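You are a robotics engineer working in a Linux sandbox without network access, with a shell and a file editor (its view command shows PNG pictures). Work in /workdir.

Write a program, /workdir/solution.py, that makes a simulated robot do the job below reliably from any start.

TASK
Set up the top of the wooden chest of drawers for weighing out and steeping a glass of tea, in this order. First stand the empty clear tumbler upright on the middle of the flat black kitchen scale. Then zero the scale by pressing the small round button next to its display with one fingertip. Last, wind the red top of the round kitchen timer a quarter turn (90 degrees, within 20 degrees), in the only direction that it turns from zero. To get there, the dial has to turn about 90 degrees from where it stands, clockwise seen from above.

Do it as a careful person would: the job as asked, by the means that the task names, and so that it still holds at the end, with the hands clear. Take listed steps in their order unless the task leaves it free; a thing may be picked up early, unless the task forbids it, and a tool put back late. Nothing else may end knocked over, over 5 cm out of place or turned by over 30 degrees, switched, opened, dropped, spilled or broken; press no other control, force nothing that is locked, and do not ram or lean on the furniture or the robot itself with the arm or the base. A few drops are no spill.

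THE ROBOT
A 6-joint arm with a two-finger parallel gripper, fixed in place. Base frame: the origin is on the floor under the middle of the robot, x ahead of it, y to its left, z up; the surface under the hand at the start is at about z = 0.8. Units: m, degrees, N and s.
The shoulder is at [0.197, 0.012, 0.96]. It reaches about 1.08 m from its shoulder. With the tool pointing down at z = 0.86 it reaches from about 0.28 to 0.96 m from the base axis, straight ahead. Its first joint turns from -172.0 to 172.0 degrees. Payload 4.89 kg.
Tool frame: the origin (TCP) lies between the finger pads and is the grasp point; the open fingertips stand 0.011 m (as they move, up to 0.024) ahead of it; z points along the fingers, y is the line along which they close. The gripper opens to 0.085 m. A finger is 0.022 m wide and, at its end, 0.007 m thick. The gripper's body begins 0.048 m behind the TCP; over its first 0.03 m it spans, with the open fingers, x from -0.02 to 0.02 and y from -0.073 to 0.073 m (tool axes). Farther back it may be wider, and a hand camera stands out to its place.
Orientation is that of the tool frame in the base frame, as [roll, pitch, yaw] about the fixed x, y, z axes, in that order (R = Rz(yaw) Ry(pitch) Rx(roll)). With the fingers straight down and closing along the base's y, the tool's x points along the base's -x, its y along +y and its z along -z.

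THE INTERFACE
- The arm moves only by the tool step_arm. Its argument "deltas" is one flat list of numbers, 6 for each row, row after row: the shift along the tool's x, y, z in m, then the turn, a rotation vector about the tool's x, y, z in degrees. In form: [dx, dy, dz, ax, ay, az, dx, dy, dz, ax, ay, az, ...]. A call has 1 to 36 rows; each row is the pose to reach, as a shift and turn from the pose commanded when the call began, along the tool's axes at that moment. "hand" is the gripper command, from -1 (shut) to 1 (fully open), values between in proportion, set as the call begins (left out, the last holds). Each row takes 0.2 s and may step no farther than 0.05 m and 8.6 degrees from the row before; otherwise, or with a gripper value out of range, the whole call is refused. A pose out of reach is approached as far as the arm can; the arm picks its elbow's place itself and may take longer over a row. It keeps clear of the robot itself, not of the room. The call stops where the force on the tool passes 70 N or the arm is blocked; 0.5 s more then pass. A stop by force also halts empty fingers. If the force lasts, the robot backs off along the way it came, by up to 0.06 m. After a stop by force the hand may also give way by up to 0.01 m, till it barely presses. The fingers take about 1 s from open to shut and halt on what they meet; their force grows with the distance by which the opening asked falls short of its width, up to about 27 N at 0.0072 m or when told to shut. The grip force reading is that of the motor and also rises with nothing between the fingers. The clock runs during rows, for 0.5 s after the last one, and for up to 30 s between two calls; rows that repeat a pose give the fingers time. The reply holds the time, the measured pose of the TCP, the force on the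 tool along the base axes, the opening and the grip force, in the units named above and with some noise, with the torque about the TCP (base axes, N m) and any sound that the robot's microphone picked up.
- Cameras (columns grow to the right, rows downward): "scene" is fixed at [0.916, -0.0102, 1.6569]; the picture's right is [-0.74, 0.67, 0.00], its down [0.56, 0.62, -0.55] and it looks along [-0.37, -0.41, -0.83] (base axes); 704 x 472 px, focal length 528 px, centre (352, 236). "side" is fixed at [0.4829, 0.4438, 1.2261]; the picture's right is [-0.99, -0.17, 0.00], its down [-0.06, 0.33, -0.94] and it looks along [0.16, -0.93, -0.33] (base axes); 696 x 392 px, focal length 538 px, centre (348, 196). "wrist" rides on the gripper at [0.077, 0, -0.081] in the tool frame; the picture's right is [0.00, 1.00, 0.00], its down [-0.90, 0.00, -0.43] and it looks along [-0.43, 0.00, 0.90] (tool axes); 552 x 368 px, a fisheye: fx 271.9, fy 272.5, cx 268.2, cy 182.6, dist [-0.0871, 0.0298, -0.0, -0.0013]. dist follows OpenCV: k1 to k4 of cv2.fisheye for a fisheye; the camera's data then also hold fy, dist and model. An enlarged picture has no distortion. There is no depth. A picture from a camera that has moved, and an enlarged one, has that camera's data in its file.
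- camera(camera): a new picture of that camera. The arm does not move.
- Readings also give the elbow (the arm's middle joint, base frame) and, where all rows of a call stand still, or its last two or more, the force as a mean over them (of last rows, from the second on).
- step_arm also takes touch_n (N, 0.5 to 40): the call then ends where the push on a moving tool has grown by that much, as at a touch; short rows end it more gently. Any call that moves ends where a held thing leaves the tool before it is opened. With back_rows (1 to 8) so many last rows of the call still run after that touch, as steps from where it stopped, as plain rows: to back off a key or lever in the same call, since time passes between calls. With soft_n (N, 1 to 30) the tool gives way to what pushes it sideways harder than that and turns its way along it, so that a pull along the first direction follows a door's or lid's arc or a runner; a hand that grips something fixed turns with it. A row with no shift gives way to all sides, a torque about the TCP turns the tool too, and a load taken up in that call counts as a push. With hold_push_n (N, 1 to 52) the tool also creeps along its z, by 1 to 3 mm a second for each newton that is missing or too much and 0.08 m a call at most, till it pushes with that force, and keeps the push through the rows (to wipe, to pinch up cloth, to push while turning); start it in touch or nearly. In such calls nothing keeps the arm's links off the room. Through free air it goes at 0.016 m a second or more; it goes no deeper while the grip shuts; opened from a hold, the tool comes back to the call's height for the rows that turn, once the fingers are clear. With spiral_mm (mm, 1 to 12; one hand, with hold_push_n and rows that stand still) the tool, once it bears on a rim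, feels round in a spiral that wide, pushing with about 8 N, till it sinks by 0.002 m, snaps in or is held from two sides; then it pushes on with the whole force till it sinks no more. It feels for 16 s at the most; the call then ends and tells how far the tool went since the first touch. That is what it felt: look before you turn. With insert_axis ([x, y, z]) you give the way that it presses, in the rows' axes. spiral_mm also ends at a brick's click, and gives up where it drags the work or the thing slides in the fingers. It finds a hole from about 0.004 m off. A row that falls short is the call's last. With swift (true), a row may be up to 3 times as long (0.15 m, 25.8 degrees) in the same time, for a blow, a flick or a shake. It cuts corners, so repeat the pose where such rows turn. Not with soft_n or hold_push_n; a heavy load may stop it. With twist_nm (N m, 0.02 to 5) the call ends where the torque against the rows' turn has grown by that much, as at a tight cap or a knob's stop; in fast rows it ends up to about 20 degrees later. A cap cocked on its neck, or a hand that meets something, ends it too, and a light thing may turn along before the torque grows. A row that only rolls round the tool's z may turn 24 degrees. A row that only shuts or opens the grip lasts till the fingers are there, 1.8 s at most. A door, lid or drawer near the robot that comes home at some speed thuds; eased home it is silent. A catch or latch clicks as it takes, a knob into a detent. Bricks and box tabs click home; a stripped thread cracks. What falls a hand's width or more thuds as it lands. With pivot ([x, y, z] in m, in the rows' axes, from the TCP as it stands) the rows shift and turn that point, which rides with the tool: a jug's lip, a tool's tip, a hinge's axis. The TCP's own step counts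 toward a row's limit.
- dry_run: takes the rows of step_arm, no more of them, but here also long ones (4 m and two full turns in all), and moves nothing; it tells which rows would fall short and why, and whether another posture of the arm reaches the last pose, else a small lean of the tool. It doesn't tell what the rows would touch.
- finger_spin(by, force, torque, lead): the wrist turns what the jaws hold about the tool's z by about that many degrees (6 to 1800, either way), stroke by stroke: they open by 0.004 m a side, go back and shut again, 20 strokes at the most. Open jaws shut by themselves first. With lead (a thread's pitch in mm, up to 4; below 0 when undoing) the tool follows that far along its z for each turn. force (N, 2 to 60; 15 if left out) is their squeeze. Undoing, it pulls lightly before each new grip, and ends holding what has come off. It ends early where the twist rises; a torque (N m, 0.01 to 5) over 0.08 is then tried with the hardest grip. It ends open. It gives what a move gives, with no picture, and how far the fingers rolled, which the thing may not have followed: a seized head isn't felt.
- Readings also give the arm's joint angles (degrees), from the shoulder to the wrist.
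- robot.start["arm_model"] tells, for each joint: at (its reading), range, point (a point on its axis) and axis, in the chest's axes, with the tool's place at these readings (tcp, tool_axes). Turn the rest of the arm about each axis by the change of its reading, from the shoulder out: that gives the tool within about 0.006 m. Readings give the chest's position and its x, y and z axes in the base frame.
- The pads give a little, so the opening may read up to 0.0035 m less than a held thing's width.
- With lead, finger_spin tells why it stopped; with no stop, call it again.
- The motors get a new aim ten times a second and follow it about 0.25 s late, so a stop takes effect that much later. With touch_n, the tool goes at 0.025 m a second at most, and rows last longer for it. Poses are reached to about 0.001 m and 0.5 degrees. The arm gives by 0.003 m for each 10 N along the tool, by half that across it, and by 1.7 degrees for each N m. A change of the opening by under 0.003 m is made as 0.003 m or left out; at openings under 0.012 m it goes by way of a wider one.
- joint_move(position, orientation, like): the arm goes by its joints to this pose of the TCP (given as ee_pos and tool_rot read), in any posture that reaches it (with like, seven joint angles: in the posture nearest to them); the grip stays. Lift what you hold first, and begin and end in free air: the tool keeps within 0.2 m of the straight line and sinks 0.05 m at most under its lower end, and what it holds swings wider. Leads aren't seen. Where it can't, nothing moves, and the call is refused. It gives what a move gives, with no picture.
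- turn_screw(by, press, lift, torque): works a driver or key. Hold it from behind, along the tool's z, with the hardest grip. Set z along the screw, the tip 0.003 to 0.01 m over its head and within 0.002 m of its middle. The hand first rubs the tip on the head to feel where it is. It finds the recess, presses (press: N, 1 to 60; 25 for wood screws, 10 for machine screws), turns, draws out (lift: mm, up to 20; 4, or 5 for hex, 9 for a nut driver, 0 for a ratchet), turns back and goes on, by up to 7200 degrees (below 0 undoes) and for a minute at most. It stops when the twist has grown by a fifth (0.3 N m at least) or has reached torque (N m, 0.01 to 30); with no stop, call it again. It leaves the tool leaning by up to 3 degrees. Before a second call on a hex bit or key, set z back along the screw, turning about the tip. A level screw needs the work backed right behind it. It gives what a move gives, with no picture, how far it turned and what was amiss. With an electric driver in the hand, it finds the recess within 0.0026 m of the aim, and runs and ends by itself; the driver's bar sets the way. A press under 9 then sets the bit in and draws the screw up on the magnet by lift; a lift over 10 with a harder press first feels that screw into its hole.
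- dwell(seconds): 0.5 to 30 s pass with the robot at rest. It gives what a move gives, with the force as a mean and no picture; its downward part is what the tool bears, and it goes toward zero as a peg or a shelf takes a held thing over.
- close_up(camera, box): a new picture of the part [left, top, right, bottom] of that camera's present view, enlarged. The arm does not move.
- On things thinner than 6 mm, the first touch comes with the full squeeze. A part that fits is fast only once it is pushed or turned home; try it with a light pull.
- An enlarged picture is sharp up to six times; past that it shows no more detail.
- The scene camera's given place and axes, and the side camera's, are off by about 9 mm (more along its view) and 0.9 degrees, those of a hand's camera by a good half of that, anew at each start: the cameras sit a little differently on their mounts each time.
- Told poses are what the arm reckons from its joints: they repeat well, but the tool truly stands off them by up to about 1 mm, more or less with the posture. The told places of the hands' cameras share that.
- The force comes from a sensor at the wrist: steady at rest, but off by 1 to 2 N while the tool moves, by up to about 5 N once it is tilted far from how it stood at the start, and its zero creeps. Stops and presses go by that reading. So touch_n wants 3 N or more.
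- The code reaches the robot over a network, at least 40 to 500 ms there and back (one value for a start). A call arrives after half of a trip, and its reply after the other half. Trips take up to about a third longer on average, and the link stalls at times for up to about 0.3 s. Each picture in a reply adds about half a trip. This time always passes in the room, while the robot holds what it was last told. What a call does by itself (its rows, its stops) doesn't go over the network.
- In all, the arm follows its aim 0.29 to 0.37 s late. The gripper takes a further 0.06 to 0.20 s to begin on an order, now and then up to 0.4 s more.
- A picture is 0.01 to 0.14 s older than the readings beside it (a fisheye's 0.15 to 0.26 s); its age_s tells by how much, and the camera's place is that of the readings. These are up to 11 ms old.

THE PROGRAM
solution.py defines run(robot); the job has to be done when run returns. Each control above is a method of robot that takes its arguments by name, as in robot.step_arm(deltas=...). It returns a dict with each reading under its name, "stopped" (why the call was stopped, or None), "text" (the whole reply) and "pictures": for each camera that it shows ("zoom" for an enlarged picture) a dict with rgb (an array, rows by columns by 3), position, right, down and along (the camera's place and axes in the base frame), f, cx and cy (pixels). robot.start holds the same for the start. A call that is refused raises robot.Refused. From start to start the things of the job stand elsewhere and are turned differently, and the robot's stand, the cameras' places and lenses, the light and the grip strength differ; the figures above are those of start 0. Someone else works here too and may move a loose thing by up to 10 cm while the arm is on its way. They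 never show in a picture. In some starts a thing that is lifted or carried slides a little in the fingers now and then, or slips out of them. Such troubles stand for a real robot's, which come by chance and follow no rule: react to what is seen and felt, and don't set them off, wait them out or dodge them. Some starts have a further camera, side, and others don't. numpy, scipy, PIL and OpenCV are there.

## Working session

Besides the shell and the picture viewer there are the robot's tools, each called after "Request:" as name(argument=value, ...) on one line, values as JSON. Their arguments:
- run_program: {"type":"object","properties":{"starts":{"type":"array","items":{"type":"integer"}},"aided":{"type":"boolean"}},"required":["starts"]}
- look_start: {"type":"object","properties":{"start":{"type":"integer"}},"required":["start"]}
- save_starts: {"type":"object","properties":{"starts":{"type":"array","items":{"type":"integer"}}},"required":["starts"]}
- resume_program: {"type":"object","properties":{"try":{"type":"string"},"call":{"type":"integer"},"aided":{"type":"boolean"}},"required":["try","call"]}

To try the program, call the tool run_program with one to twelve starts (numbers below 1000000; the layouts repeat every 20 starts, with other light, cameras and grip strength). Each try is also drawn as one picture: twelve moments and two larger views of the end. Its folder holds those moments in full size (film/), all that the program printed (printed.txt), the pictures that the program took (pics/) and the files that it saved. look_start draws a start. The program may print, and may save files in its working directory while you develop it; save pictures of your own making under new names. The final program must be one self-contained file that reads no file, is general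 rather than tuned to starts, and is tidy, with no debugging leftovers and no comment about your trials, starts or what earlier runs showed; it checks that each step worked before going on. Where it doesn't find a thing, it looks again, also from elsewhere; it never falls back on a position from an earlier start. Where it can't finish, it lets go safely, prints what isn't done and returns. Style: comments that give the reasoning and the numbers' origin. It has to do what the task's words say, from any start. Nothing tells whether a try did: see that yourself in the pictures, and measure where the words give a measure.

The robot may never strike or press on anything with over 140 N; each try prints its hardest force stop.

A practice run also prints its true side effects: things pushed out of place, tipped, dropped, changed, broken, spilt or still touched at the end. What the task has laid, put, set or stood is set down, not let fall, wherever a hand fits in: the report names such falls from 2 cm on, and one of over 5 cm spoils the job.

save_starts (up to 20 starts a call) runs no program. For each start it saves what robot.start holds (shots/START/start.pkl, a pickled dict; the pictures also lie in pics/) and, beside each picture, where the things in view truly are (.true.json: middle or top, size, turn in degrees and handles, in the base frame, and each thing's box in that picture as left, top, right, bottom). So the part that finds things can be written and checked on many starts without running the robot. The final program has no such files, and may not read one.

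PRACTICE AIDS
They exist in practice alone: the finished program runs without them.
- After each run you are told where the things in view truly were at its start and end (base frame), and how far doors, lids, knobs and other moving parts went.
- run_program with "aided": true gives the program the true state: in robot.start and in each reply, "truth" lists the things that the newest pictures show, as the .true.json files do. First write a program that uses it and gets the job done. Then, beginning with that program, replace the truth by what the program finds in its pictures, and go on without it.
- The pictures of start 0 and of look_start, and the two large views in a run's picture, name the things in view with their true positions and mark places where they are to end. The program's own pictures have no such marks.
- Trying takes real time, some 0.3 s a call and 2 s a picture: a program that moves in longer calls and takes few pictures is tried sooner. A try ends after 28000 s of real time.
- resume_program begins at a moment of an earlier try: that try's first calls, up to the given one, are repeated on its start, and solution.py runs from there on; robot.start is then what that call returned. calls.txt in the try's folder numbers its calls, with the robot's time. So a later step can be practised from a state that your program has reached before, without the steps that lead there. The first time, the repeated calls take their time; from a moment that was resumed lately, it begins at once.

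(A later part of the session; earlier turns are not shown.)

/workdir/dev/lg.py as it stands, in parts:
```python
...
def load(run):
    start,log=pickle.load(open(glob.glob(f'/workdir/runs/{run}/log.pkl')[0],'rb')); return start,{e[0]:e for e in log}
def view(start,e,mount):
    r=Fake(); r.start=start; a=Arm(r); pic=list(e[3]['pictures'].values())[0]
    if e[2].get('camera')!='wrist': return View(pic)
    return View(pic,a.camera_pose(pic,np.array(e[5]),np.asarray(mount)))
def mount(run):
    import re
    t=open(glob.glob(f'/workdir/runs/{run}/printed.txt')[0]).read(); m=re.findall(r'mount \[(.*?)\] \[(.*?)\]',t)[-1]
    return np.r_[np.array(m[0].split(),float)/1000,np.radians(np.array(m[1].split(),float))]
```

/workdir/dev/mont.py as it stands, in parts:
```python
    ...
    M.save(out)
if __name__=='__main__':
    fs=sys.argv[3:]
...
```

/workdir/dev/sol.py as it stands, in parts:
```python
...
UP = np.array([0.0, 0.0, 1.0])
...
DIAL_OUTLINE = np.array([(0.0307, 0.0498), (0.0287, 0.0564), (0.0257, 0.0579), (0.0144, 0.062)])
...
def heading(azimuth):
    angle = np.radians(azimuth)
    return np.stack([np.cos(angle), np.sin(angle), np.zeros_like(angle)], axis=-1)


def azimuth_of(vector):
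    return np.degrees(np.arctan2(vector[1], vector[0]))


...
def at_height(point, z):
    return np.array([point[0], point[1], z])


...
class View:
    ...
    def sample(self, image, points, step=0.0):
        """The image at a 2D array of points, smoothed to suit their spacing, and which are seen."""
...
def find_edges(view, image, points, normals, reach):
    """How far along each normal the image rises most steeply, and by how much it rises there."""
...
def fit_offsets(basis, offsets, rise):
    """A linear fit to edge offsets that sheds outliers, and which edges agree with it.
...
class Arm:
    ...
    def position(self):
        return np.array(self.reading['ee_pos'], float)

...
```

```bash
cd /workdir && sed -n 305,650p dev/sol.py
```

```text
# ---------------------------------------------------------------------------------- the tumbler

def rim_score(view, feet, step, on_black):
    """For each possible foot of the tumbler, the share of its rim that shows as a dark line.

    The glass is all but invisible; only its rim is darker than what lies on either side of it.
    """
    logs, seen = view.sample(view.logs, feet + GLASS_HEIGHT * UP, step)
    seen = ndimage.binary_erosion(seen, iterations=3).astype(np.float32)
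    radius = GLASS_RADIUS - GLASS_WALL / 2
    gap = max(0.003, 2 * view.pixel_size(feet))

    def shifted(values, offset):
        matrix = np.float32([[1, 0, offset[1] / step], [0, 1, offset[0] / step]])
        return cv2.warpAffine(values, matrix, values.shape[::-1], borderMode=cv2.BORDER_REPLICATE,
                              flags=cv2.INTER_LINEAR | cv2.WARP_INVERSE_MAP)

    ways = heading(np.arange(0, 360, 7.5))
    score = np.zeros_like(logs)
    for way in ways:
        inner, line, outer = (shifted(logs, (radius + d) * way) for d in (-gap, 0, gap))
        dip = np.where(on_black, inner, np.minimum(inner, outer)) - line
        score += np.clip(dip / 0.12, 0, 1) * shifted(seen, radius * way)
    return score / len(ways)


def spot_tumbler(view, near, reach, scale):
    """Likely feet of the tumbler, which stands on the top or, a little higher, on the scale."""
    step = 0.002
    low = level_grid(near, reach + GLASS_RADIUS, step)
    high = low + SCALE_HEIGHT * UP
    on_scale = scale.covers(low)
    score = np.where(on_scale, rim_score(view, high, step, True), rim_score(view, low, step, False))
    return best_places(score, np.where(on_scale[..., None], high, low), 0.3)


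def measure_tumbler(view, foot):
    """The tumbler's foot to a millimetre, or None if no rim of its size is there."""
    foot, excess, share = fit_round(view, view.logs, foot, [(GLASS_RADIUS, GLASS_HEIGHT)], GLASS_WALL)
    return foot if share > 0.5 and abs(excess) < 0.002 else None


def plan_route(view, start, goal, scale):
    """The corner of a two-legged low route for the tumbler that keeps clear of other things.

    Whatever differs in hue from the bare wood is taken to be in the way; shadows and the glass
    do not. The map is drawn at the height of the carried foot, where such things would be met.
    """
    step = 0.004
    middle = at_height((start + goal) / 2, goal[2] + 0.02)
    grid = level_grid(middle, 0.35, step)
    hue, seen = view.sample(view.hue, grid, step)
    open_top = seen & ~scale.covers(grid, 0.015)
    wood = np.median(hue[open_top & (level_distance(grid, middle) < 0.14)], axis=0)
    clutter = open_top & (np.linalg.norm(hue - wood, axis=2) > 0.11)    # grain stays under 0.08
    room = ndimage.distance_transform_edt(~ndimage.binary_opening(clutter)) * step - GLASS_RADIUS

    def cost(corner):
        path = np.vstack([np.linspace(start, corner, 20), np.linspace(corner, goal, 20)])
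        cells = ((path - grid[0, 0])[:, :2] / step).T
        lack = (0.03 - ndimage.map_coordinates(room, cells, order=1, mode='nearest')).clip(0)
        legs = np.array([level_distance(start, corner), level_distance(corner, goal)])
        return legs @ (1 + (lack.reshape(2, -1) ** 2).mean(axis=1) / 0.01 ** 2)

    corners = level_grid(middle, 0.12, 0.015).reshape(-1, 3)
    return min(corners, key=lambda corner: cost(corner) + 0.01 * level_distance(corner, middle))


# ---------------------------------------------------------------------------------- the timer

def spot_timer(view, near, reach):
    """Likely feet of the timer: the middles of strongly red patches about as large as its top."""
    step = 0.003
    feet = level_grid(near, reach + TIMER_RADIUS, step)
    redness, seen = view.sample(view.redness, feet + DIAL_OUTLINE[:2, 1].mean() * UP, step)
    red = ((redness > 0.45) & seen).astype(np.float32)
    return best_places(ndimage.gaussian_filter(red, 0.018 / step), feet, 0.3)  # the whole top: 0.77


def measure_timer(view, foot):
    """The timer's foot to a millimetre or two, or None if its red top is not there.

    Under the hand the glossy top mirrors dark, and only the near half of its outline stays red.
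    """
    foot, excess, share = fit_round(view, -view.redness, foot, DIAL_OUTLINE)
    return foot if share > 0.3 and abs(excess) < 0.002 else None


def unwrap_timer(view, image, foot, heights):
    """The timer's side rolled out, two columns to a degree, and the columns that face the camera."""
    outward = heading(np.arange(0, 360, 0.5))
    strip, seen = view.sample(image, foot + TIMER_RADIUS * outward + heights[:, None, None] * UP)
    sight = at_height(view.position - foot, 0) - TIMER_RADIUS * outward
    facing = (sight * outward).sum(axis=1) > 0.35 * np.linalg.norm(sight, axis=1)
    return strip, facing & seen.all(axis=0)


def read_band(view, foot):
    """The ticks and numerals of the dial's band without its shading; NaN where it is not seen."""
    # From so close, a millimetre of depth stretches the band, so the depth is taken from its size.
    foot, excess, _ = fit_round(view, -view.redness, foot, DIAL_OUTLINE)
    foot = foot + (view.position - foot - DIAL_OUTLINE[0, 1] * UP) * excess / (TIMER_RADIUS + excess)
    logs, seen = unwrap_timer(view, view.logs, foot, BAND_HEIGHTS)
    ink = ndimage.grey_closing(logs, size=(1, 21), mode='wrap') - logs
    return np.where(seen, ndimage.gaussian_filter(ink, 1.5), np.nan)


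def band_turn(before, after, most):
    """By how much the band has turned clockwise, or None if the two readings do not match."""
    turns = np.arange(-4, most + 4, 0.5)
    matches = []
    for turn in turns:
        turned = np.roll(before, -int(2 * turn), axis=1)
        both = np.isfinite(turned + after)
        matches.append(np.corrcoef(turned[both], after[both])[0, 1] if both.sum() > 1000 else 0)
    return turns[np.argmax(matches)] if max(matches) > 0.5 else None


def find_mark(view, foot):
    """The azimuth of the index mark on the timer's body, or None if it faces away."""
    redness, seen = unwrap_timer(view, view.redness, foot, MARK_HEIGHTS)
    redness = np.median(redness, axis=0) * seen
    return redness.argmax() / 2 if redness.max() > 0.45 else None


def find_wall(view, scale):
    """The wall, taken to rise from the top's back edge; None if that edge is not seen.

    The scale faces its user, so the edge lies behind it, within 45 degrees of square. It is the
    longest straight line there across which the wood's reddish hue ends.
    """
    step = 0.005
    near = scale.centre - SCALE_HEIGHT * UP
    grid = level_grid(near, 0.8, step)
    slopes = slopes_of(*view.sample(view.hue[..., 0].copy(), grid, step), blur=1.5)
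    steepness = abs(slopes)
    # Only the crest of each slope counts, so that a line's length is the number of its cells.
    across = np.array([slopes.real, slopes.imag]) / (steepness + 1e-9)
    crest = steepness > 0.006
    for sign in (-1, 1):
        cells = np.indices(steepness.shape) + sign * across
        crest &= steepness >= ndimage.map_coordinates(steepness, cells, order=1)
    points, falls = grid[crest] - near, np.degrees(np.angle(-slopes[crest]))
    longest, wall = 0.15, None
    for yaw in scale.yaw + 180 + np.arange(-44, 44.1, 0.5):
        depths = points[abs(wrapped(falls - yaw)) < 18] @ heading(yaw)
        counts, bins = np.histogram(depths, np.arange(0.08, 0.6, 0.001))
        lengths = np.convolve(counts, np.hanning(15), 'same') * step
        if lengths.max() > longest:
            longest = lengths.max()
            wall = Wall(wrapped(yaw), near @ heading(yaw) + bins[lengths.argmax()])
    return wall


# ---------------------------------------------------------------------------------- the arm

class Arm:
    """Straight moves to poses of the base frame, and pictures from the hand camera."""

    def __init__(self, robot):
        self.robot, self.reading = robot, robot.start
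        # Rows count from the commanded pose, which is not reported, so it is tracked here.
        self.aim_position, self.aim_axes = self.position, self.axes
        picture = robot.start['pictures']['wrist']
        self.camera_offset = self.axes.T @ (picture['position'] - self.position)
        self.camera_axes = self.axes.T @ told_axes(picture)
        self.mount = np.zeros(6)    # the camera's shift and turn from its told seat, in its own axes

    @property
    def position(self):
        return np.array(self.reading['ee_pos'], float)

    @property
    def axes(self):
        return Rotation.from_euler('xyz', self.reading['tool_rot'], degrees=True).as_matrix()

    @property
    def width(self):
        return self.reading['width']

    def row_to(self, position, axes):
        turn = Rotation.from_matrix(self.aim_axes.T @ axes).as_rotvec(degrees=True)
        return np.concatenate([self.aim_axes.T @ (position - self.aim_position), turn])

    def reaches(self, position, axes):
        reply = self.robot.dry_run(deltas=self.row_to(position, axes).tolist())
        return 'every row is in reach' in reply['text']

    def move(self, position, axes=None, step=0.04, turn=8.0, **options):
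        """Move in rows of this step and turn; tell whether the hand got there.

        Two last rows stand still, since the arm lags by 0.3 s and its pictures by as much again.
        """
        axes = self.aim_axes if axes is None else axes
        row = self.row_to(position, axes)
        count = np.ceil(max(np.linalg.norm(row[:3]) / step, np.linalg.norm(row[3:]) / turn))
        count = int(np.clip(count, 1, 34))
        shares = np.minimum(np.arange(1, count + 3) / count, 1)
        self.reading = self.robot.step_arm(deltas=np.outer(shares, row).ravel().tolist(), **options)
        arrived = not self.reading['stopped'] and 'out of reach' not in self.reading['text']
        self.aim_position = position if arrived else self.position
        self.aim_axes = axes if arrived or np.linalg.norm(row[3:]) < 0.1 else self.axes
        return arrived

    def travel(self, position, axes=None):
        """Move through free air, as far as the arm reaches."""
        self.move(position, axes)
        if self.reading['stopped']:
            raise Trouble('the arm was stopped on its way')
        # Unloaded, the arm is within 1 mm and 0.5 degrees of its aim; more is a tracking error.
        error = self.row_to(self.position, self.axes)
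        if np.linalg.norm(error[:3]) > 0.001:
            self.aim_position = self.position
        if np.linalg.norm(error[3:]) > 0.7:
            self.aim_axes = self.axes

    def rise_to(self, z):
        if self.aim_position[2] < z:
            self.move(at_height(self.aim_position, z), step=0.02)

    def grip(self, opening):
        self.reading = self.robot.step_arm(deltas=[0.0] * 6, hand=2 * opening / FULL_OPENING - 1)

    def upward_force(self):
        self.reading = self.robot.dwell(seconds=0.5)
        return self.reading.get('mean force', self.reading['contact_force'])[2]

    def camera_pose(self, picture, position, mount):
        """The hand camera's pose, anchored to the TCP so that eye and fingers share their errors."""
        axes = told_axes(picture)
        return (position + axes @ (self.camera_axes.T @ self.camera_offset + mount[:3]),
                axes @ Rotation.from_rotvec(mount[3:]).as_matrix())

    def look(self):
        picture = self.robot.camera(camera='wrist')['pictures']['wrist']
        return View(picture, self.camera_pose(picture, self.position, self.mount))

    def look_closer(self, view, point, reach):
        """An enlargement of what the view shows within reach of the point."""
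        u, v, _ = view.project(point)
        half = reach / view.pixel_size(point)
        box = np.clip([u - half, v - half, u + half, v + half], 0, view.grey.shape[::-1] * 2)
        picture = self.robot.close_up(camera='wrist', box=[int(b) for b in box])['pictures']['zoom']
        return View(picture, (view.position, view.axes))

    def position_facing(self, point, axes, distance):
        """The TCP that, with these axes, has the point in the middle of the picture."""
        return point - axes @ (self.camera_offset + distance * self.camera_axes[:, 2])

    def calibrate(self, sightings, scale):
        """Fit the camera's seat so that all sightings of the display agree; return the scale's z.

        A sighting is (view, TCP, corners). The seat is told only to some 5 mm and 0.5 degrees,
        while the open fingers clear the tumbler by 2.6 mm. Returns None if they do not agree.
        """
        def misses(x):
            mount, model = x[:6], Scale(x[6:9], x[9]).display_corners(x[10:])
            errors = []
            for view, position, corners in sightings:
                eye, axes = self.camera_pose(view.picture, position, mount)
                rays = (corners - view.position) @ view.axes @ axes.T
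                errors.append((eye + rays * (x[8] - eye[2]) / rays[:, 2:] - model)[:, :2].ravel())
            return np.concatenate(errors)

        def weighted(x):
            return np.r_[misses(x) / 0.0003, x[:3] / 0.004, x[3:6] / np.radians(0.4),
                         (x[8] - ROUGH_TOP_Z - SCALE_HEIGHT) / 0.004]

        guess = np.r_[self.mount, scale.centre, scale.yaw, DISPLAY_HALF]
        fit = optimize.least_squares(weighted, guess, x_scale='jac').x
        if misses(fit).std() > 0.0005:      # sharp corners agree to 0.2 mm
            return None
        self.mount = fit[:6]
        return fit[8]


# ---------------------------------------------------------------------------------- the job

class Job:
    def __init__(self, robot):
        self.robot, self.arm = robot, Arm(robot)
        self.top = ROUGH_TOP_Z
        self.scale = self.wall = self.glass_foot = self.zero_ink = None

    @property
    def safe_z(self):
        """A height at which the fingertips pass 3 cm over the tumbler, even on the scale."""
        return self.top + SCALE_HEIGHT + GLASS_HEIGHT + 0.05

    @property
    def facing(self):
        """The hand's usual yaw: camera at the display's end of the scale, away from the wall."""
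        return self.scale.yaw + 180

    def hover(self, point, height, axes):
        """Bring the hand over a point, no nearer to the wall than the hand is wide."""
        position = at_height(point, self.top + height)
        if self.wall:
            normal = heading(self.wall.yaw)
            position -= normal * max(position @ normal - self.wall.distance + 0.08, 0)
        self.arm.rise_to(self.safe_z)
        self.arm.travel(position, axes)

    # ------------------------------------------------------------------------------ searching

    def overviews(self):
        """Wide views to search in: from the fixed cameras, then from an arc round the robot.

        The arc passes through the hand's start, so it is in free air; going along it also
        takes the arm out of the fixed cameras' way.
        """
        def fixed(name):
            return View(self.robot.camera(camera=name)['pictures'][name])

        start = self.robot.start
        yield from (fixed(name) for name in ('scene', 'side') if name in start['pictures'])
        for swing in (0, -30, -60, 30, 60):
            yaw = azimuth_of(start['ee_pos']) + swing
            self.hover(np.hypot(*start['ee_pos'][:2]) * heading(yaw), 0.3, hand_axes(yaw, 10))
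            yield self.arm.look()
            yield fixed('scene')

    def locate(self, name, hint, spot, inspect):
        """Inspect the place where a thing was last seen, then every place that a search offers."""
        found = None if hint is None else inspect(hint)
        if found is not None:
            return found
        for view in self.overviews():
            for guess in spot(view, view.aim(self.top), 0.6):
                found = inspect(guess)
                if found is not None:
                    return found
        raise Trouble(f'the {name} was not found')

    def on_top(self, point):
        """Whether a thing can stand here: in reach and, as far as is known, before the wall."""
        return (0.25 < np.hypot(*point[:2]) < 1.15
                and (not self.wall or point @ heading(self.wall.yaw) < self.wall.distance + 0.02))

    def inspect_scale(self, guess):
        if not self.on_top(guess.centre):
            return None
        yaw = self.facing if self.scale else azimuth_of(guess.centre)
        for aside in (0, 0.06, -0.06):      # another viewpoint moves a glare off the display
            self.hover(guess.centre - 0.07 * heading(yaw) + aside * heading(yaw + 90), 0.2,
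```

```bash
cd /workdir && cat dev/show.py dev/lg.py && python3 dev/show.py 2 0.8 015_start31:79,81,101,113
```

```text
import sys; sys.path.insert(0,'/workdir/dev')
from lg import *; from mont import mont
# usage: show.py cols gamma run:call,call ...
ims=[];names=[]; g=float(sys.argv[2])
for a in sys.argv[3:]:
    run,cs=a.split(':'); start,L=load(run)
    for c in cs.split(','):
        e=L[int(c)]; im=list(e[3]['pictures'].values())[0]['rgb']; ims.append((255*(im/255)**g).astype(np.uint8)); names.append(f'{run} {c}')
mont(ims,names,'/workdir/pics/a.png',int(sys.argv[1]),(552,368))
import pickle, glob, sys, numpy as np
sys.path.insert(0,'/workdir/dev')
from sol import *
class Fake: pass
def load(run):
    start,log=pickle.load(open(glob.glob(f'/workdir/runs/{run}/log.pkl')[0],'rb')); return start,{e[0]:e for e in log}
def view(start,e,mount):
    r=Fake(); r.start=start; a=Arm(r); pic=list(e[3]['pictures'].values())[0]
    if e[2].get('camera')!='wrist': return View(pic)
    return View(pic,a.camera_pose(pic,np.array(e[5]),np.asarray(mount)))
def mount(run):
    import re
    t=open(glob.glob(f'/workdir/runs/{run}/printed.txt')[0]).read(); m=re.findall(r'mount \[(.*?)\] \[(.*?)\]',t)[-1]
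    return np.r_[np.array(m[0].split(),float)/1000,np.radians(np.array(m[1].split(),float))]
```

View /workdir/pics/a.png

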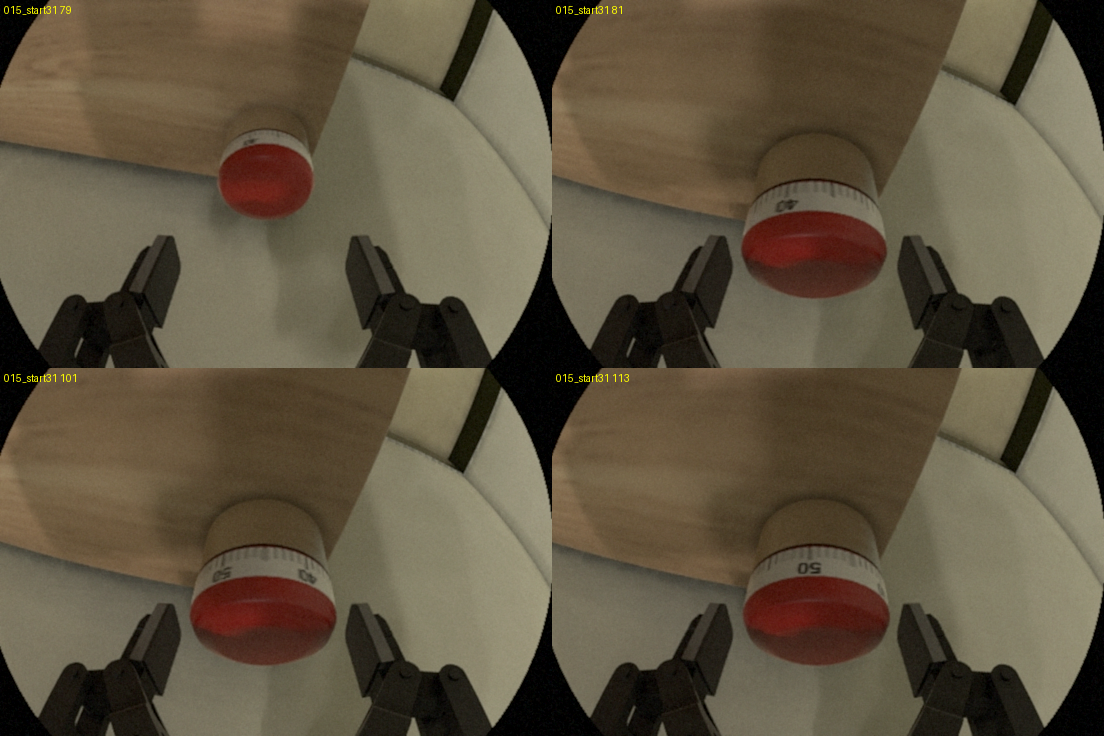

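```bash
cd /workdir && sed -i "s#runs/{run}/printed.txt#runs/{run}/debug.txt#" dev/lg.py && cat > dev/t12.py <<'EOF'
import sys,re; sys.path.insert(0,'/workdir/dev')
from lg import *
import matplotlib; matplotlib.use('Agg'); import matplotlib.pyplot as plt
EOF
python3 dev/t12.py; ls runs; grep -h "calibrate\|stroke_dial\|band_turn\|plan_stroke\|wind_timer\|find_mark" runs/015_start2[1-9]/debug.txt runs/015_start30/debug.txt | cut -c1-150
```

```text
002_start0
003_start0
004_start0
005_start0
006_start3
007_start3
008_start20
008_start21
008_start22
008_start23
008_start24
008_start25
008_start26
008_start27
008_start28
008_start29
010_start0
011_start20
011_start28
012_start20
012_start28
013_start20
013_start21
013_start22
013_start25
013_start26
013_start27
014_start20
015_start21
015_start22
015_start23
015_start24
015_start25
015_start26
015_start27
015_start29
015_start30
015_start31
[13] t=26 calibrate: 0.8175810898019945 n=5 mount [ 1.6  0.8 -1.5] [-0.16  0.11  0.04]
  [53] find_mark: None body yaw -162.0
  [56] find_mark: 107.5 body yaw -162.0
[60] t=96 plan_stroke: yaw -33 tilt 0
[73] t=120 stroke_dial: push [7.3] z 0.8614 w 0.062 grip 29.8
  [76] band_turn: 25.0 of 25.0; true dial 24.5 body -162.0 [(25.0, 0.88), (19.5, 0.39), (30.5, 0.28)]
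[83] t=135 stroke_dial: push [7.8] z 0.8615 w 0.0612 grip 29.1
  [86] band_turn: 24.0 of 25.0; true dial 48.0 body -163.0 [(24.0, 0.87), (18.5, 0.35), (29.0, 0.28)]
[95] t=153 stroke_dial: push [4.8, 8.3] z 0.8604 w 0.062 grip 29.6
  [98] band_turn: 24.5 of 25.0; true dial 72.0 body -163.0 [(24.5, 0.75), (30.5, 0.21), (19.0, 0.2)]
[105] t=168 stroke_dial: push [7.5] z 0.8611 w 0.0616 grip 29.1
  [108] band_turn: 21.0 of 21.5; true dial 92.5 body -163.0 [(21.0, 0.83), (15.0, 0.33), (26.5, 0.33)]
  [114] find_mark: None body yaw -163.0
  [117] find_mark: 107.0 body yaw -163.0
[117] t=184 wind_timer: 94.0
[13] t=28 calibrate: 0.8188986158038202 n=5 mount [-7.1 -2.4 -6.9] [ 0.15 -0.08 -0.09]
  [58] find_mark: 227.5 body yaw -43.0
[62] t=115 plan_stroke: yaw -32 tilt 20
[75] t=142 stroke_dial: push [6.5] z 0.8615 w 0.0616 grip 28.4
  [78] band_turn: 24.5 of 25.0; true dial 24.4 body -43.0 [(24.5, 0.88), (17.5, 0.34), (-5.5, -0.03)]
[85] t=160 stroke_dial: push [6.7] z 0.8615 w 0.062 grip 28.7
  [88] band_turn: 24.0 of 25.0; true dial 46.7 body -44.0 [(24.0, 0.86), (-6.5, 0.07), (34.0, 0.03)]
[95] t=177 stroke_dial: push [8.8] z 0.8622 w 0.0616 grip 28.7
  [98] band_turn: 23.5 of 25.0; true dial 70.2 body -45.0 [(23.5, 0.93), (-6.5, 0.09), (-1.5, -0.02)]
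[105] t=194 stroke_dial: push [6.7] z 0.8616 w 0.0616 grip 28.3
  [108] band_turn: 22.0 of 23.0; true dial 91.8 body -45.0 [(22.0, 0.94), (-8.0, 0.01), (4.0, -0.04)]
  [114] find_mark: 224.5 body yaw -45.0
[114] t=207 wind_timer: 91.0
[13] t=25 calibrate: 0.8190749229543255 n=5 mount [-3.6  1.9  1.9] [-0.06  0.18  0.21]
  [53] find_mark: 216.0 body yaw -55.0
[57] t=90 plan_stroke: yaw -32 tilt 20
[70] t=113 stroke_dial: push [7.0] z 0.8618 w 0.0615 grip 24.4
  [73] band_turn: 24.5 of 25.0; true dial 23.4 body -56.0 [(24.5, 0.85), (18.0, 0.38), (35.5, 0.07)]
[80] t=128 stroke_dial: push [7.0] z 0.8618 w 0.0612 grip 24.8
  [83] band_turn: 23.5 of 25.0; true dial 46.2 body -57.0 [(23.5, 0.85), (-7.0, -0.03), (12.0, -0.05)]
[90] t=144 stroke_dial: push [6.7] z 0.8622 w 0.0621 grip 24.0
  [93] band_turn: 24.0 of 25.0; true dial 69.1 body -58.0 [(24.0, 0.95), (12.5, -0.01), (-5.5, -0.01)]
[100] t=159 stroke_dial: push [6.3] z 0.8621 w 0.0615 grip 24.7
  [103] band_turn: 22.5 of 23.0; true dial 90.6 body -59.0 [(22.5, 0.91), (-8.0, 0.07), (-2.0, -0.04)]
  [109] find_mark: 210.0 body yaw -59.0
[109] t=170 wind_timer: 88.5
[13] t=23 calibrate: 0.8179645254393906 n=5 mount [0.9 0.2 4.4] [-0.61 -0.19 -0.07]
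  [63] find_mark: None body yaw 47.0
  [66] find_mark: None body yaw 47.0
[70] t=103 plan_stroke: yaw -33 tilt 2
[83] t=124 stroke_dial: push [7.9] z 0.8607 w 0.0616 grip 20.1
  [86] band_turn: 24.5 of 25.0; true dial 24.4 body 47.0 [(24.5, 0.79), (-5.5, 0.65), (30.0, 0.61)]
[93] t=139 stroke_dial: push [10.3] z 0.8609 w 0.062 grip 21.2
  [96] band_turn: 24.0 of 25.0; true dial 48.2 body 46.0 [(24.0, 0.86), (18.5, 0.47), (-5.5, 0.39)]
[103] t=153 stroke_dial: push [8.0] z 0.8609 w 0.0616 grip 21.1
  [106] band_turn: 24.5 of 25.0; true dial 72.4 body 46.0 [(24.5, 0.91), (29.5, 0.44), (18.5, 0.38)]
[113] t=168 stroke_dial: push [7.5] z 0.8605 w 0.0616 grip 20.4
  [116] band_turn: 21.0 of 22.0; true dial 93.0 body 46.0 [(21.0, 0.66), (27.0, 0.42), (-9.0, 0.25)]
[119] t=176 wind_timer: 94.0
[13] t=25 calibrate: 0.8186826109510584 n=5 mount [ 7.3 -0.7  2.5] [0.08 0.15 0.02]
  [53] find_mark: None body yaw -166.0
  [56] find_mark: 103.5 body yaw -166.0
[60] t=96 plan_stroke: yaw -32 tilt 0
[73] t=121 stroke_dial: push [7.5] z 0.8621 w 0.0612 grip 35.4
  [76] band_turn: 25.0 of 25.0; true dial 24.1 body -167.0 [(25.0, 0.87), (19.0, 0.45), (30.5, 0.28)]
[83] t=136 stroke_dial: push [7.8] z 0.8625 w 0.0616 grip 35.0
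  [86] band_turn: 24.0 of 25.0; true dial 47.1 body -168.0 [(24.0, 0.87), (18.5, 0.39), (30.0, 0.31)]
[93] t=152 stroke_dial: push [7.2] z 0.8625 w 0.0619 grip 35.0
  [96] band_turn: 24.5 of 25.0; true dial 70.7 body -168.0 [(24.5, 0.71), (30.0, 0.19), (-6.0, 0.16)]
[103] t=168 stroke_dial: push [7.6] z 0.8624 w 0.0612 grip 35.3
  [106] band_turn: 21.0 of 21.5; true dial 90.9 body -168.0 [(21.0, 0.85), (15.0, 0.39), (26.5, 0.27)]
  [112] find_mark: None body yaw -168.0
  [115] find_mark: 101.0 body yaw -168.0
[115] t=184 wind_timer: 92.0
[13] t=22 calibrate: 0.8192265875993658 n=5 mount [ 2.3  2.  -6.3] [-0.02  0.53  0.34]
  [53] find_mark: 211.0 body yaw -59.0
[57] t=83 plan_stroke: yaw -32 tilt 0
[70] t=102 stroke_dial: push [8.3] z 0.8623 w 0.0611 grip 24.6
  [73] band_turn: 25.0 of 25.0; true dial 24.5 body -60.0 [(25.0, 0.71), (13.0, 0.27), (-5.0, 0.27)]
[80] t=115 stroke_dial: push [8.4] z 0.8624 w 0.0619 grip 24.8
  [83] band_turn: 24.5 of 25.0; true dial 48.3 body -60.0 [(24.5, 0.7), (-6.0, 0.27), (0.0, 0.04)]
[90] t=129 stroke_dial: push [8.3] z 0.8619 w 0.0616 grip 25.1
  [93] band_turn: 24.5 of 25.0; true dial 72.5 body -60.0 [(24.5, 0.89), (-5.5, 0.18), (0.5, 0.03)]
[100] t=142 stroke_dial: push [8.2] z 0.8623 w 0.0611 grip 24.9
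  [103] band_turn: 20.5 of 21.0; true dial 92.2 body -61.0 [(20.5, 0.87), (2.0, 0.02), (-4.0, 0.0)]
  [109] find_mark: 210.0 body yaw -61.0
[109] t=152 wind_timer: 93.5
[13] t=23 calibrate: 0.8190998337430411 n=5 mount [-4.  -2.1 -7. ] [-0.04  0.17  0.06]
  [53] find_mark: 136.0 body yaw -134.0
[57] t=87 plan_stroke: yaw -33 tilt 20
[70] t=109 stroke_dial: push [6.7] z 0.8623 w 0.0616 grip 36.7
  [73] band_turn: 23.5 of 25.0; true dial 24.5 body -134.0 [(23.5, 0.88), (-5.5, 0.07), (13.0, -0.02)]
[80] t=123 stroke_dial: push [6.2] z 0.8621 w 0.062 grip 36.7
  [83] band_turn: 23.5 of 25.0; true dial 48.6 body -134.0 [(23.5, 0.9), (18.5, 0.36), (29.5, 0.35)]
[90] t=138 stroke_dial: push [6.7] z 0.8619 w 0.0616 grip 36.9
  [93] band_turn: 23.5 of 25.0; true dial 71.1 body -136.0 [(23.5, 0.87), (29.0, 0.36), (18.0, 0.28)]
[102] t=155 stroke_dial: push [5.9, 9.0] z 0.862 w 0.0616 grip 37.4
  [105] band_turn: 22.5 of 24.5; true dial 94.0 body -136.0 [(22.5, 0.83), (16.5, 0.27), (-7.0, 0.19)]
  [111] find_mark: 133.5 body yaw -136.0
[111] t=166 wind_timer: 90.5
[13] t=23 calibrate: 0.8181535313671927 n=5 mount [-2.8 -0.3 -1.3] [ 0.06 -0.33 -0.01]
  [53] find_mark: None body yaw 128.0
  [56] find_mark: 35.0 body yaw 128.0
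[60] t=94 plan_stroke: yaw -33 tilt 0
[73] t=117 stroke_dial: push [7.2] z 0.8609 w 0.0619 grip 28.5
  [76] band_turn: 24.5 of 25.0; true dial 24.4 body 128.0 [(24.5, 0.82), (19.0, 0.36), (-5.5, 0.33)]
[83] t=132 stroke_dial: push [7.3] z 0.8611 w 0.0616 grip 28.5
  [86] band_turn: 24.5 of 25.0; true dial 48.4 body 128.0 [(24.5, 0.67), (-6.0, 0.44), (18.0, 0.38)]
[93] t=147 stroke_dial: push [7.2] z 0.8609 w 0.0616 grip 28.4
  [96] band_turn: 24.0 of 25.0; true dial 72.3 body 128.0 [(-6.0, 0.67), (24.0, 0.66), (0.0, 0.56)]
[103] t=162 stroke_dial: push [7.1] z 0.8607 w 0.0619 grip 28.8
  [106] band_turn: 21.5 of 22.0; true dial 93.3 body 127.0 [(21.5, 0.81), (-8.5, 0.65), (15.5, 0.6)]
  [112] find_mark: None body yaw 127.0
  [115] find_mark: 34.5 body yaw 127.0
[115] t=177 wind_timer: 94.0
[13] t=24 calibrate: 0.8178077597365988 n=5 mount [-1.9 -4.6  6.4] [-0.21  0.4   0.18]
  [53] find_mark: None body yaw 151.0
  [56] find_mark: 59.5 body yaw 151.0
[60] t=95 plan_stroke: yaw -32 tilt 18
[73] t=118 stroke_dial: push [6.9] z 0.8608 w 0.0619 grip 39.5
  [76] band_turn: 25.0 of 25.0; true dial 24.0 body 150.0 [(25.0, 0.75), (31.0, 0.27), (-5.5, 0.1)]
[83] t=133 stroke_dial: push [6.9] z 0.8604 w 0.0619 grip 39.4
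  [86] band_turn: 24.5 of 25.0; true dial 47.8 body 150.0 [(24.5, 0.95), (19.5, 0.46), (-6.5, 0.02)]
[93] t=149 stroke_dial: push [7.4] z 0.861 w 0.0612 grip 39.3
  [96] band_turn: 25.5 of 25.0; true dial 71.9 body 150.0 [(25.5, 0.84), (19.5, 0.37), (31.0, 0.34)]
[103] t=164 stroke_dial: push [9.3] z 0.8615 w 0.0619 grip 39.4
  [106] band_turn: 19.5 of 20.0; true dial 90.7 body 150.0 [(19.5, 0.85), (25.5, 0.64), (31.5, 0.53)]
  [112] find_mark: None body yaw 150.0
  [115] find_mark: 57.5 body yaw 150.0
[115] t=180 wind_timer: 92.5Traceback (most recent call last):
  File "/workdir/dev/t12.py", line 3, in <module>
    import matplotlib; matplotlib.use('Agg'); import matplotlib.pyplot as plt
    ^^^^^^^^^^^^^^^^^
ModuleNotFoundError: No module named 'matplotlib'
```

```bash
cd /workdir && cat > dev/t12.py <<'EOF'
import sys,re; sys.path.insert(0,'/workdir/dev')
from lg import *
def grip_calls(run):
    t=open(f'/workdir/runs/{run}/debug.txt').read()
    start,L=load(run); n0=int(re.search(r'\[(\d+)\] t=\d+ plan_stroke',t).group(1))
    cs=[n for n,e in L.items() if n>n0 and e[1]=='camera' and e[5][2]<0.88]
    return start,L,cs
def outline_points(view,foot,outline,outward):
    radii, heights = np.transpose(outline)
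    depths = view.position[2] - foot[2] - heights
    gains = depths[0] / depths
    middles = view.position + (foot + heights[:, None] * UP - view.position) * gains[:, None]
    rings = middles[:, None] + (radii * gains)[:, None, None] * outward
    k=(rings * outward).sum(axis=2).argmax(axis=0)
    return rings[k, np.arange(len(outward))],k
if __name__=='__main__':
    rows=[]
    for run in sys.argv[1:]:
        start,L,cs=grip_calls(run); m=mount(run); e=L[cs[-1]]; v=view(start,e,m)
        foot=np.array(e[4]['dial']['centre'] if 'centre' in e[4]['dial'] else e[4]['dial']['top'],float); foot[2]=0.8
        az0=azimuth_of(v.position-foot)
        out=heading(az0+np.arange(-180,180,0.5)); pts,k=outline_points(v,foot,DIAL_OUTLINE,out)
        offs=np.arange(-0.006,0.006,0.0001)
        P=pts[None]+offs[:,None,None]*out[None]
        rgb,_=v.sample(v.rgb,P); red,_=v.sample(v.redness,P)
        a=(255*(rgb/255)**0.7).astype(np.uint8); b=np.repeat((np.clip(red+0.1,0,1)*255).astype(np.uint8)[...,None],3,2)
        a[60,::4]=(0,255,0); b[60,::4]=(0,255,0)
        cv2.putText(a,run,(2,14),0,0.45,(255,255,0))
        rows.append(np.hstack([a,b]))
    cv2.imwrite('/workdir/pics/a.png',np.vstack(rows)[...,::-1])
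EOF
python3 dev/t12.py 015_start31 015_start21 015_start22 015_start23 015_start24 015_start26 015_start30
```

```text
(no output)
```

View /workdir/pics/a.png

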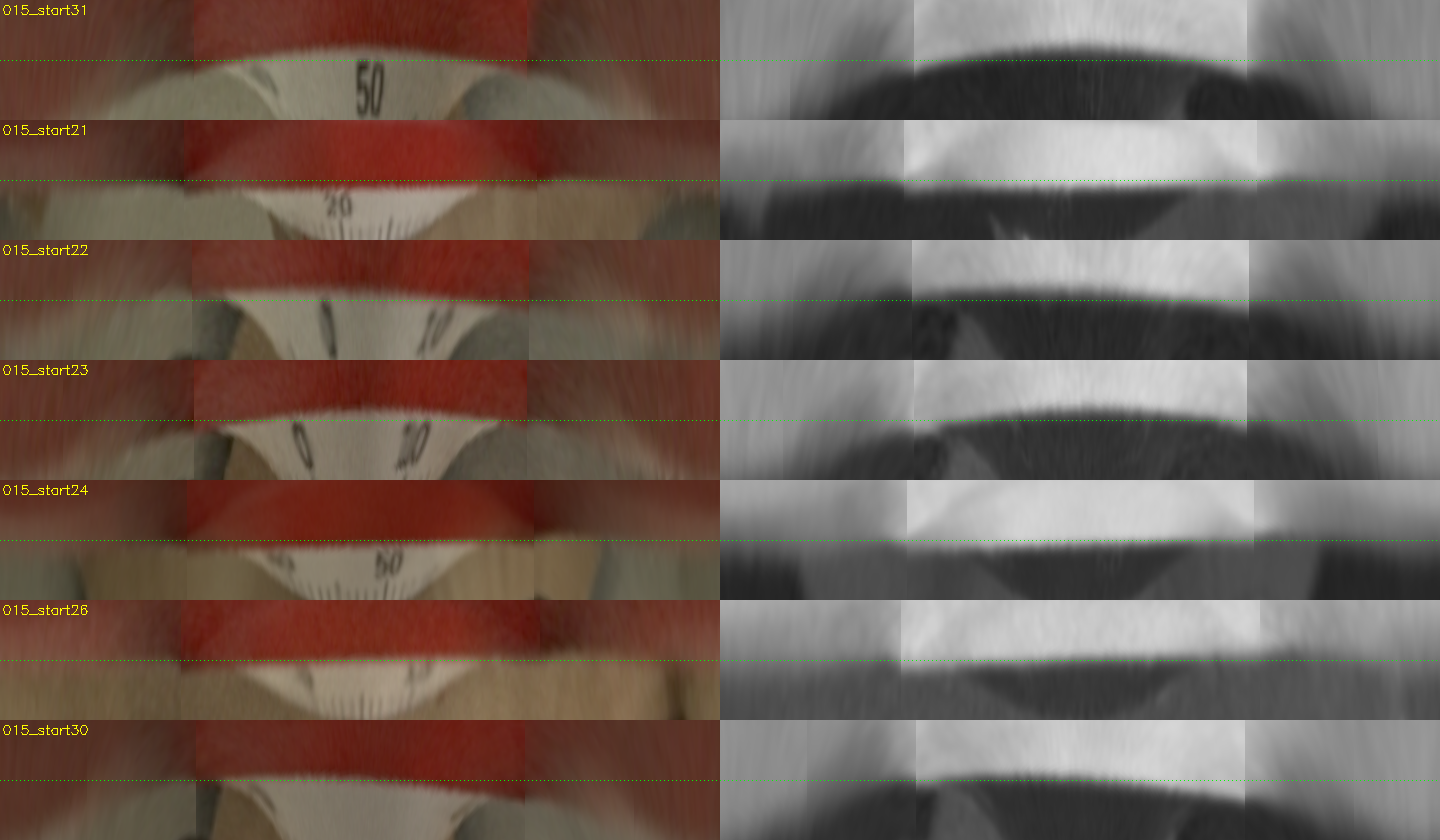

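```bash
cd /workdir && cat > dev/t13.py <<'EOF'
import sys,re; sys.path.insert(0,'/workdir/dev')
from t12 import *
np.set_printoptions(precision=1,suppress=True,linewidth=220)
run='015_start31'; start,L,cs=grip_calls(run); m=mount(run)
for c in (101,113):
    e=L[c]; v=view(start,e,m); tr=np.array(e[4]['dial'].get('centre',e[4]['dial'].get('top')),float); tr[2]=0.79946
    foot=tr+0.0027*heading(-45.)
    out=heading(azimuth_of(v.position-foot)+np.arange(-180,180,8.0))
    for reach in (0.004,0.003,0.002,0.0015):
        pts,k=outline_points(v,foot,DIAL_OUTLINE,out)
        o,r=find_edges(v,-v.redness,pts,out,reach)
        fit,ag=fit_offsets(np.column_stack([out[:,:2],np.ones(len(out))]),o,r)
        print(c,reach,fit*1000,ag.mean()); print(o*1000); print((r*100).round().astype(int)); 
        foot=foot+at_height(fit,0)
EOF
python3 dev/t13.py
```

```text
101 0.004 [-0.2 -0.   1.6] 0.4888888888888889
[3.  3.2 3.4 3.2 2.6 2.2 3.2 2.8 1.4 1.8 1.4 1.  1.  1.4 1.6 1.6 1.6 1.6 1.6 1.8 1.8 1.8 1.6 2.  1.8 1.8 1.8 1.8 1.8 1.8 1.8 2.  1.8 1.6 1.  1.6 1.8 2.8 3.  3.  1.  3.2 3.4 3.2 3.2]
[ 4  4  5  5  5  5  5  5  6  7  7 10 13 25 26 25 23 21 21 23 24 24 25 24 25 24 23 24 25 25 25 22 25 15 10  8  5  5  4  4  4  5  4  5  4]
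101 0.003 [ 0.  -0.   1.6] 0.4666666666666667
[ 2.6  2.6  2.4  2.4  2.4  2.2 -0.4  2.4  1.6  2.   1.4  1.2  1.   1.6  1.6  1.6  1.6  1.6  1.6  1.6  1.6  1.6  1.6  1.8  1.8  1.6  1.6  1.6  1.6  1.6  1.6  1.8  1.6  1.4  1.   1.6  1.8  2.2  2.4 -0.2  1.2  2.6  2.
  2.6  2. ]
[ 3  3  3  5  5  5  4  5  6  7  7 10 13 25 25 25 22 21 21 22 24 24 25 24 25 24 23 23 25 25 25 22 25 16 11  8  5  5  4  4  4  4  3  3  3]
101 0.002 [-0.  -0.   1.4] 0.5111111111111111
[ 1.4  1.4  1.8  1.6  1.4  1.4 -0.4  1.6  1.4  1.4  1.4  1.2  1.   1.4  1.4  1.6  1.4  1.4  1.4  1.6  1.4  1.4  1.4  1.4  1.6  1.4  1.4  1.6  1.4  1.4  1.4  1.6  1.6  1.4  1.   1.4  1.4  1.6  0.2 -0.2  1.2  1.4  1.6
  1.4  1.6]
[ 1  1  1  3  3  4  4  3  5  6  7 10 13 24 24 23 20 20 20 20 22 22 24 21 22 23 23 22 24 23 24 19 23 15 11  8  5  4  3  4  4  3  3  2  2]
101 0.0015 [-0.1  0.   1. ] 0.5111111111111111
[ 1.1  1.1 -1.1  1.1  1.1  0.7 -0.3 -0.1  1.1  0.9  1.1  0.9  0.9  1.1  1.1  1.3  1.1  1.1  1.1  1.1  1.1  1.1  1.1  1.1  1.1  1.1  1.1  1.1  1.1  1.1  1.1  1.1  1.1  1.1  0.9  0.9  1.1  1.1  0.3 -0.3  0.9  1.1  1.1
  1.1  0.9]
[ 1  1  0  1  2  4  4  2  4  5  6  9 12 16 16 13 13 14 14 13 15 17 19 15 15 17 18 15 17 17 17 14 16 13 10  7  4  3  3  4  4  2  2  2  1]
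113 0.004 [ 1.3 -0.4  2. ] 0.4888888888888889
[3.6 3.  3.6 3.6 3.4 3.  3.4 3.4 3.4 3.2 2.8 1.8 2.  2.  1.8 1.6 1.6 1.2 1.2 1.  1.  0.8 0.8 0.6 0.8 0.6 0.6 0.6 0.8 0.6 0.8 1.  1.6 1.  1.2 1.6 2.  2.6 3.4 3.4 3.2 3.2 3.4 3.4 3.4]
[ 1  1  2  3  3  5  4  4  5  6  6 10 16 23 22 23 21 22 22 23 24 25 24 25 25 24 24 22 24 24 23 24 21 15 10  9  7  6  4  4  4  4  5  3  3]
113 0.003 [ 0.1 -0.1  2.1] 0.4666666666666667
[2.6 2.6 2.4 2.4 2.6 2.2 2.2 2.4 2.4 2.2 1.4 1.6 1.6 2.  1.8 2.  2.  2.  2.  2.  2.  2.  2.2 2.  2.2 2.  2.  2.  2.  1.8 2.  1.8 2.2 1.6 1.6 1.8 2.4 2.6 2.4 1.6 0.4 2.4 2.4 2.6 2.4]
[ 3  3  2  4  4  6  4  5  6  6  7  9 12 24 24 24 23 22 23 23 24 25 25 24 25 24 24 23 24 24 23 23 21 14  9  7  5  4  4  4  4  5  4  3  3]
113 0.002 [-0.1  0.1  1.5] 0.4888888888888889
[ 1.2  1.2  1.6  1.6  1.   1.6  1.   1.4  1.6  1.4  1.4  1.4  1.4  1.6  1.6  1.6  1.6  1.6  1.6  1.6  1.6  1.6  1.6  1.6  1.6  1.6  1.6  1.6  1.6  1.6  1.6  1.6  1.6  1.4  1.4  1.4  1.4 -0.2 -1.4  1.4  0.4  1.4  1.4
  1.4  1.4]
[ 1  1  1  3  2  5  4  3  4  5  7  9 11 16 19 17 15 15 14 14 15 15 14 17 13 16 17 16 15 19 18 18 13 13  9  7  4  3  3  4  4  3  3  2  2]
113 0.0015 [-0.2  0.2  1.1] 0.1111111111111111
[ 1.1  1.1  0.9  1.1  0.9  0.9  0.7  0.9  1.1  1.1  0.9  0.9  1.1  1.3  1.3  1.3  1.3  1.3  1.3  1.3  1.3  1.3  1.1  1.1  1.3  1.1  1.3  1.3  1.3  1.3  1.1  1.1  1.1  1.1  0.9  1.1  0.9 -0.1 -0.9  0.9  0.5  1.1  1.1
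  1.1  1.3]
[ 1  1  0  1  2  4  3  3  2  4  6  8  8  8 10  8  6  8  7  7  7  9  8 10  6  9 10 10  8 10 10 11  8  9  8  5  4  3  3  4  4  3  2  1  1]
```

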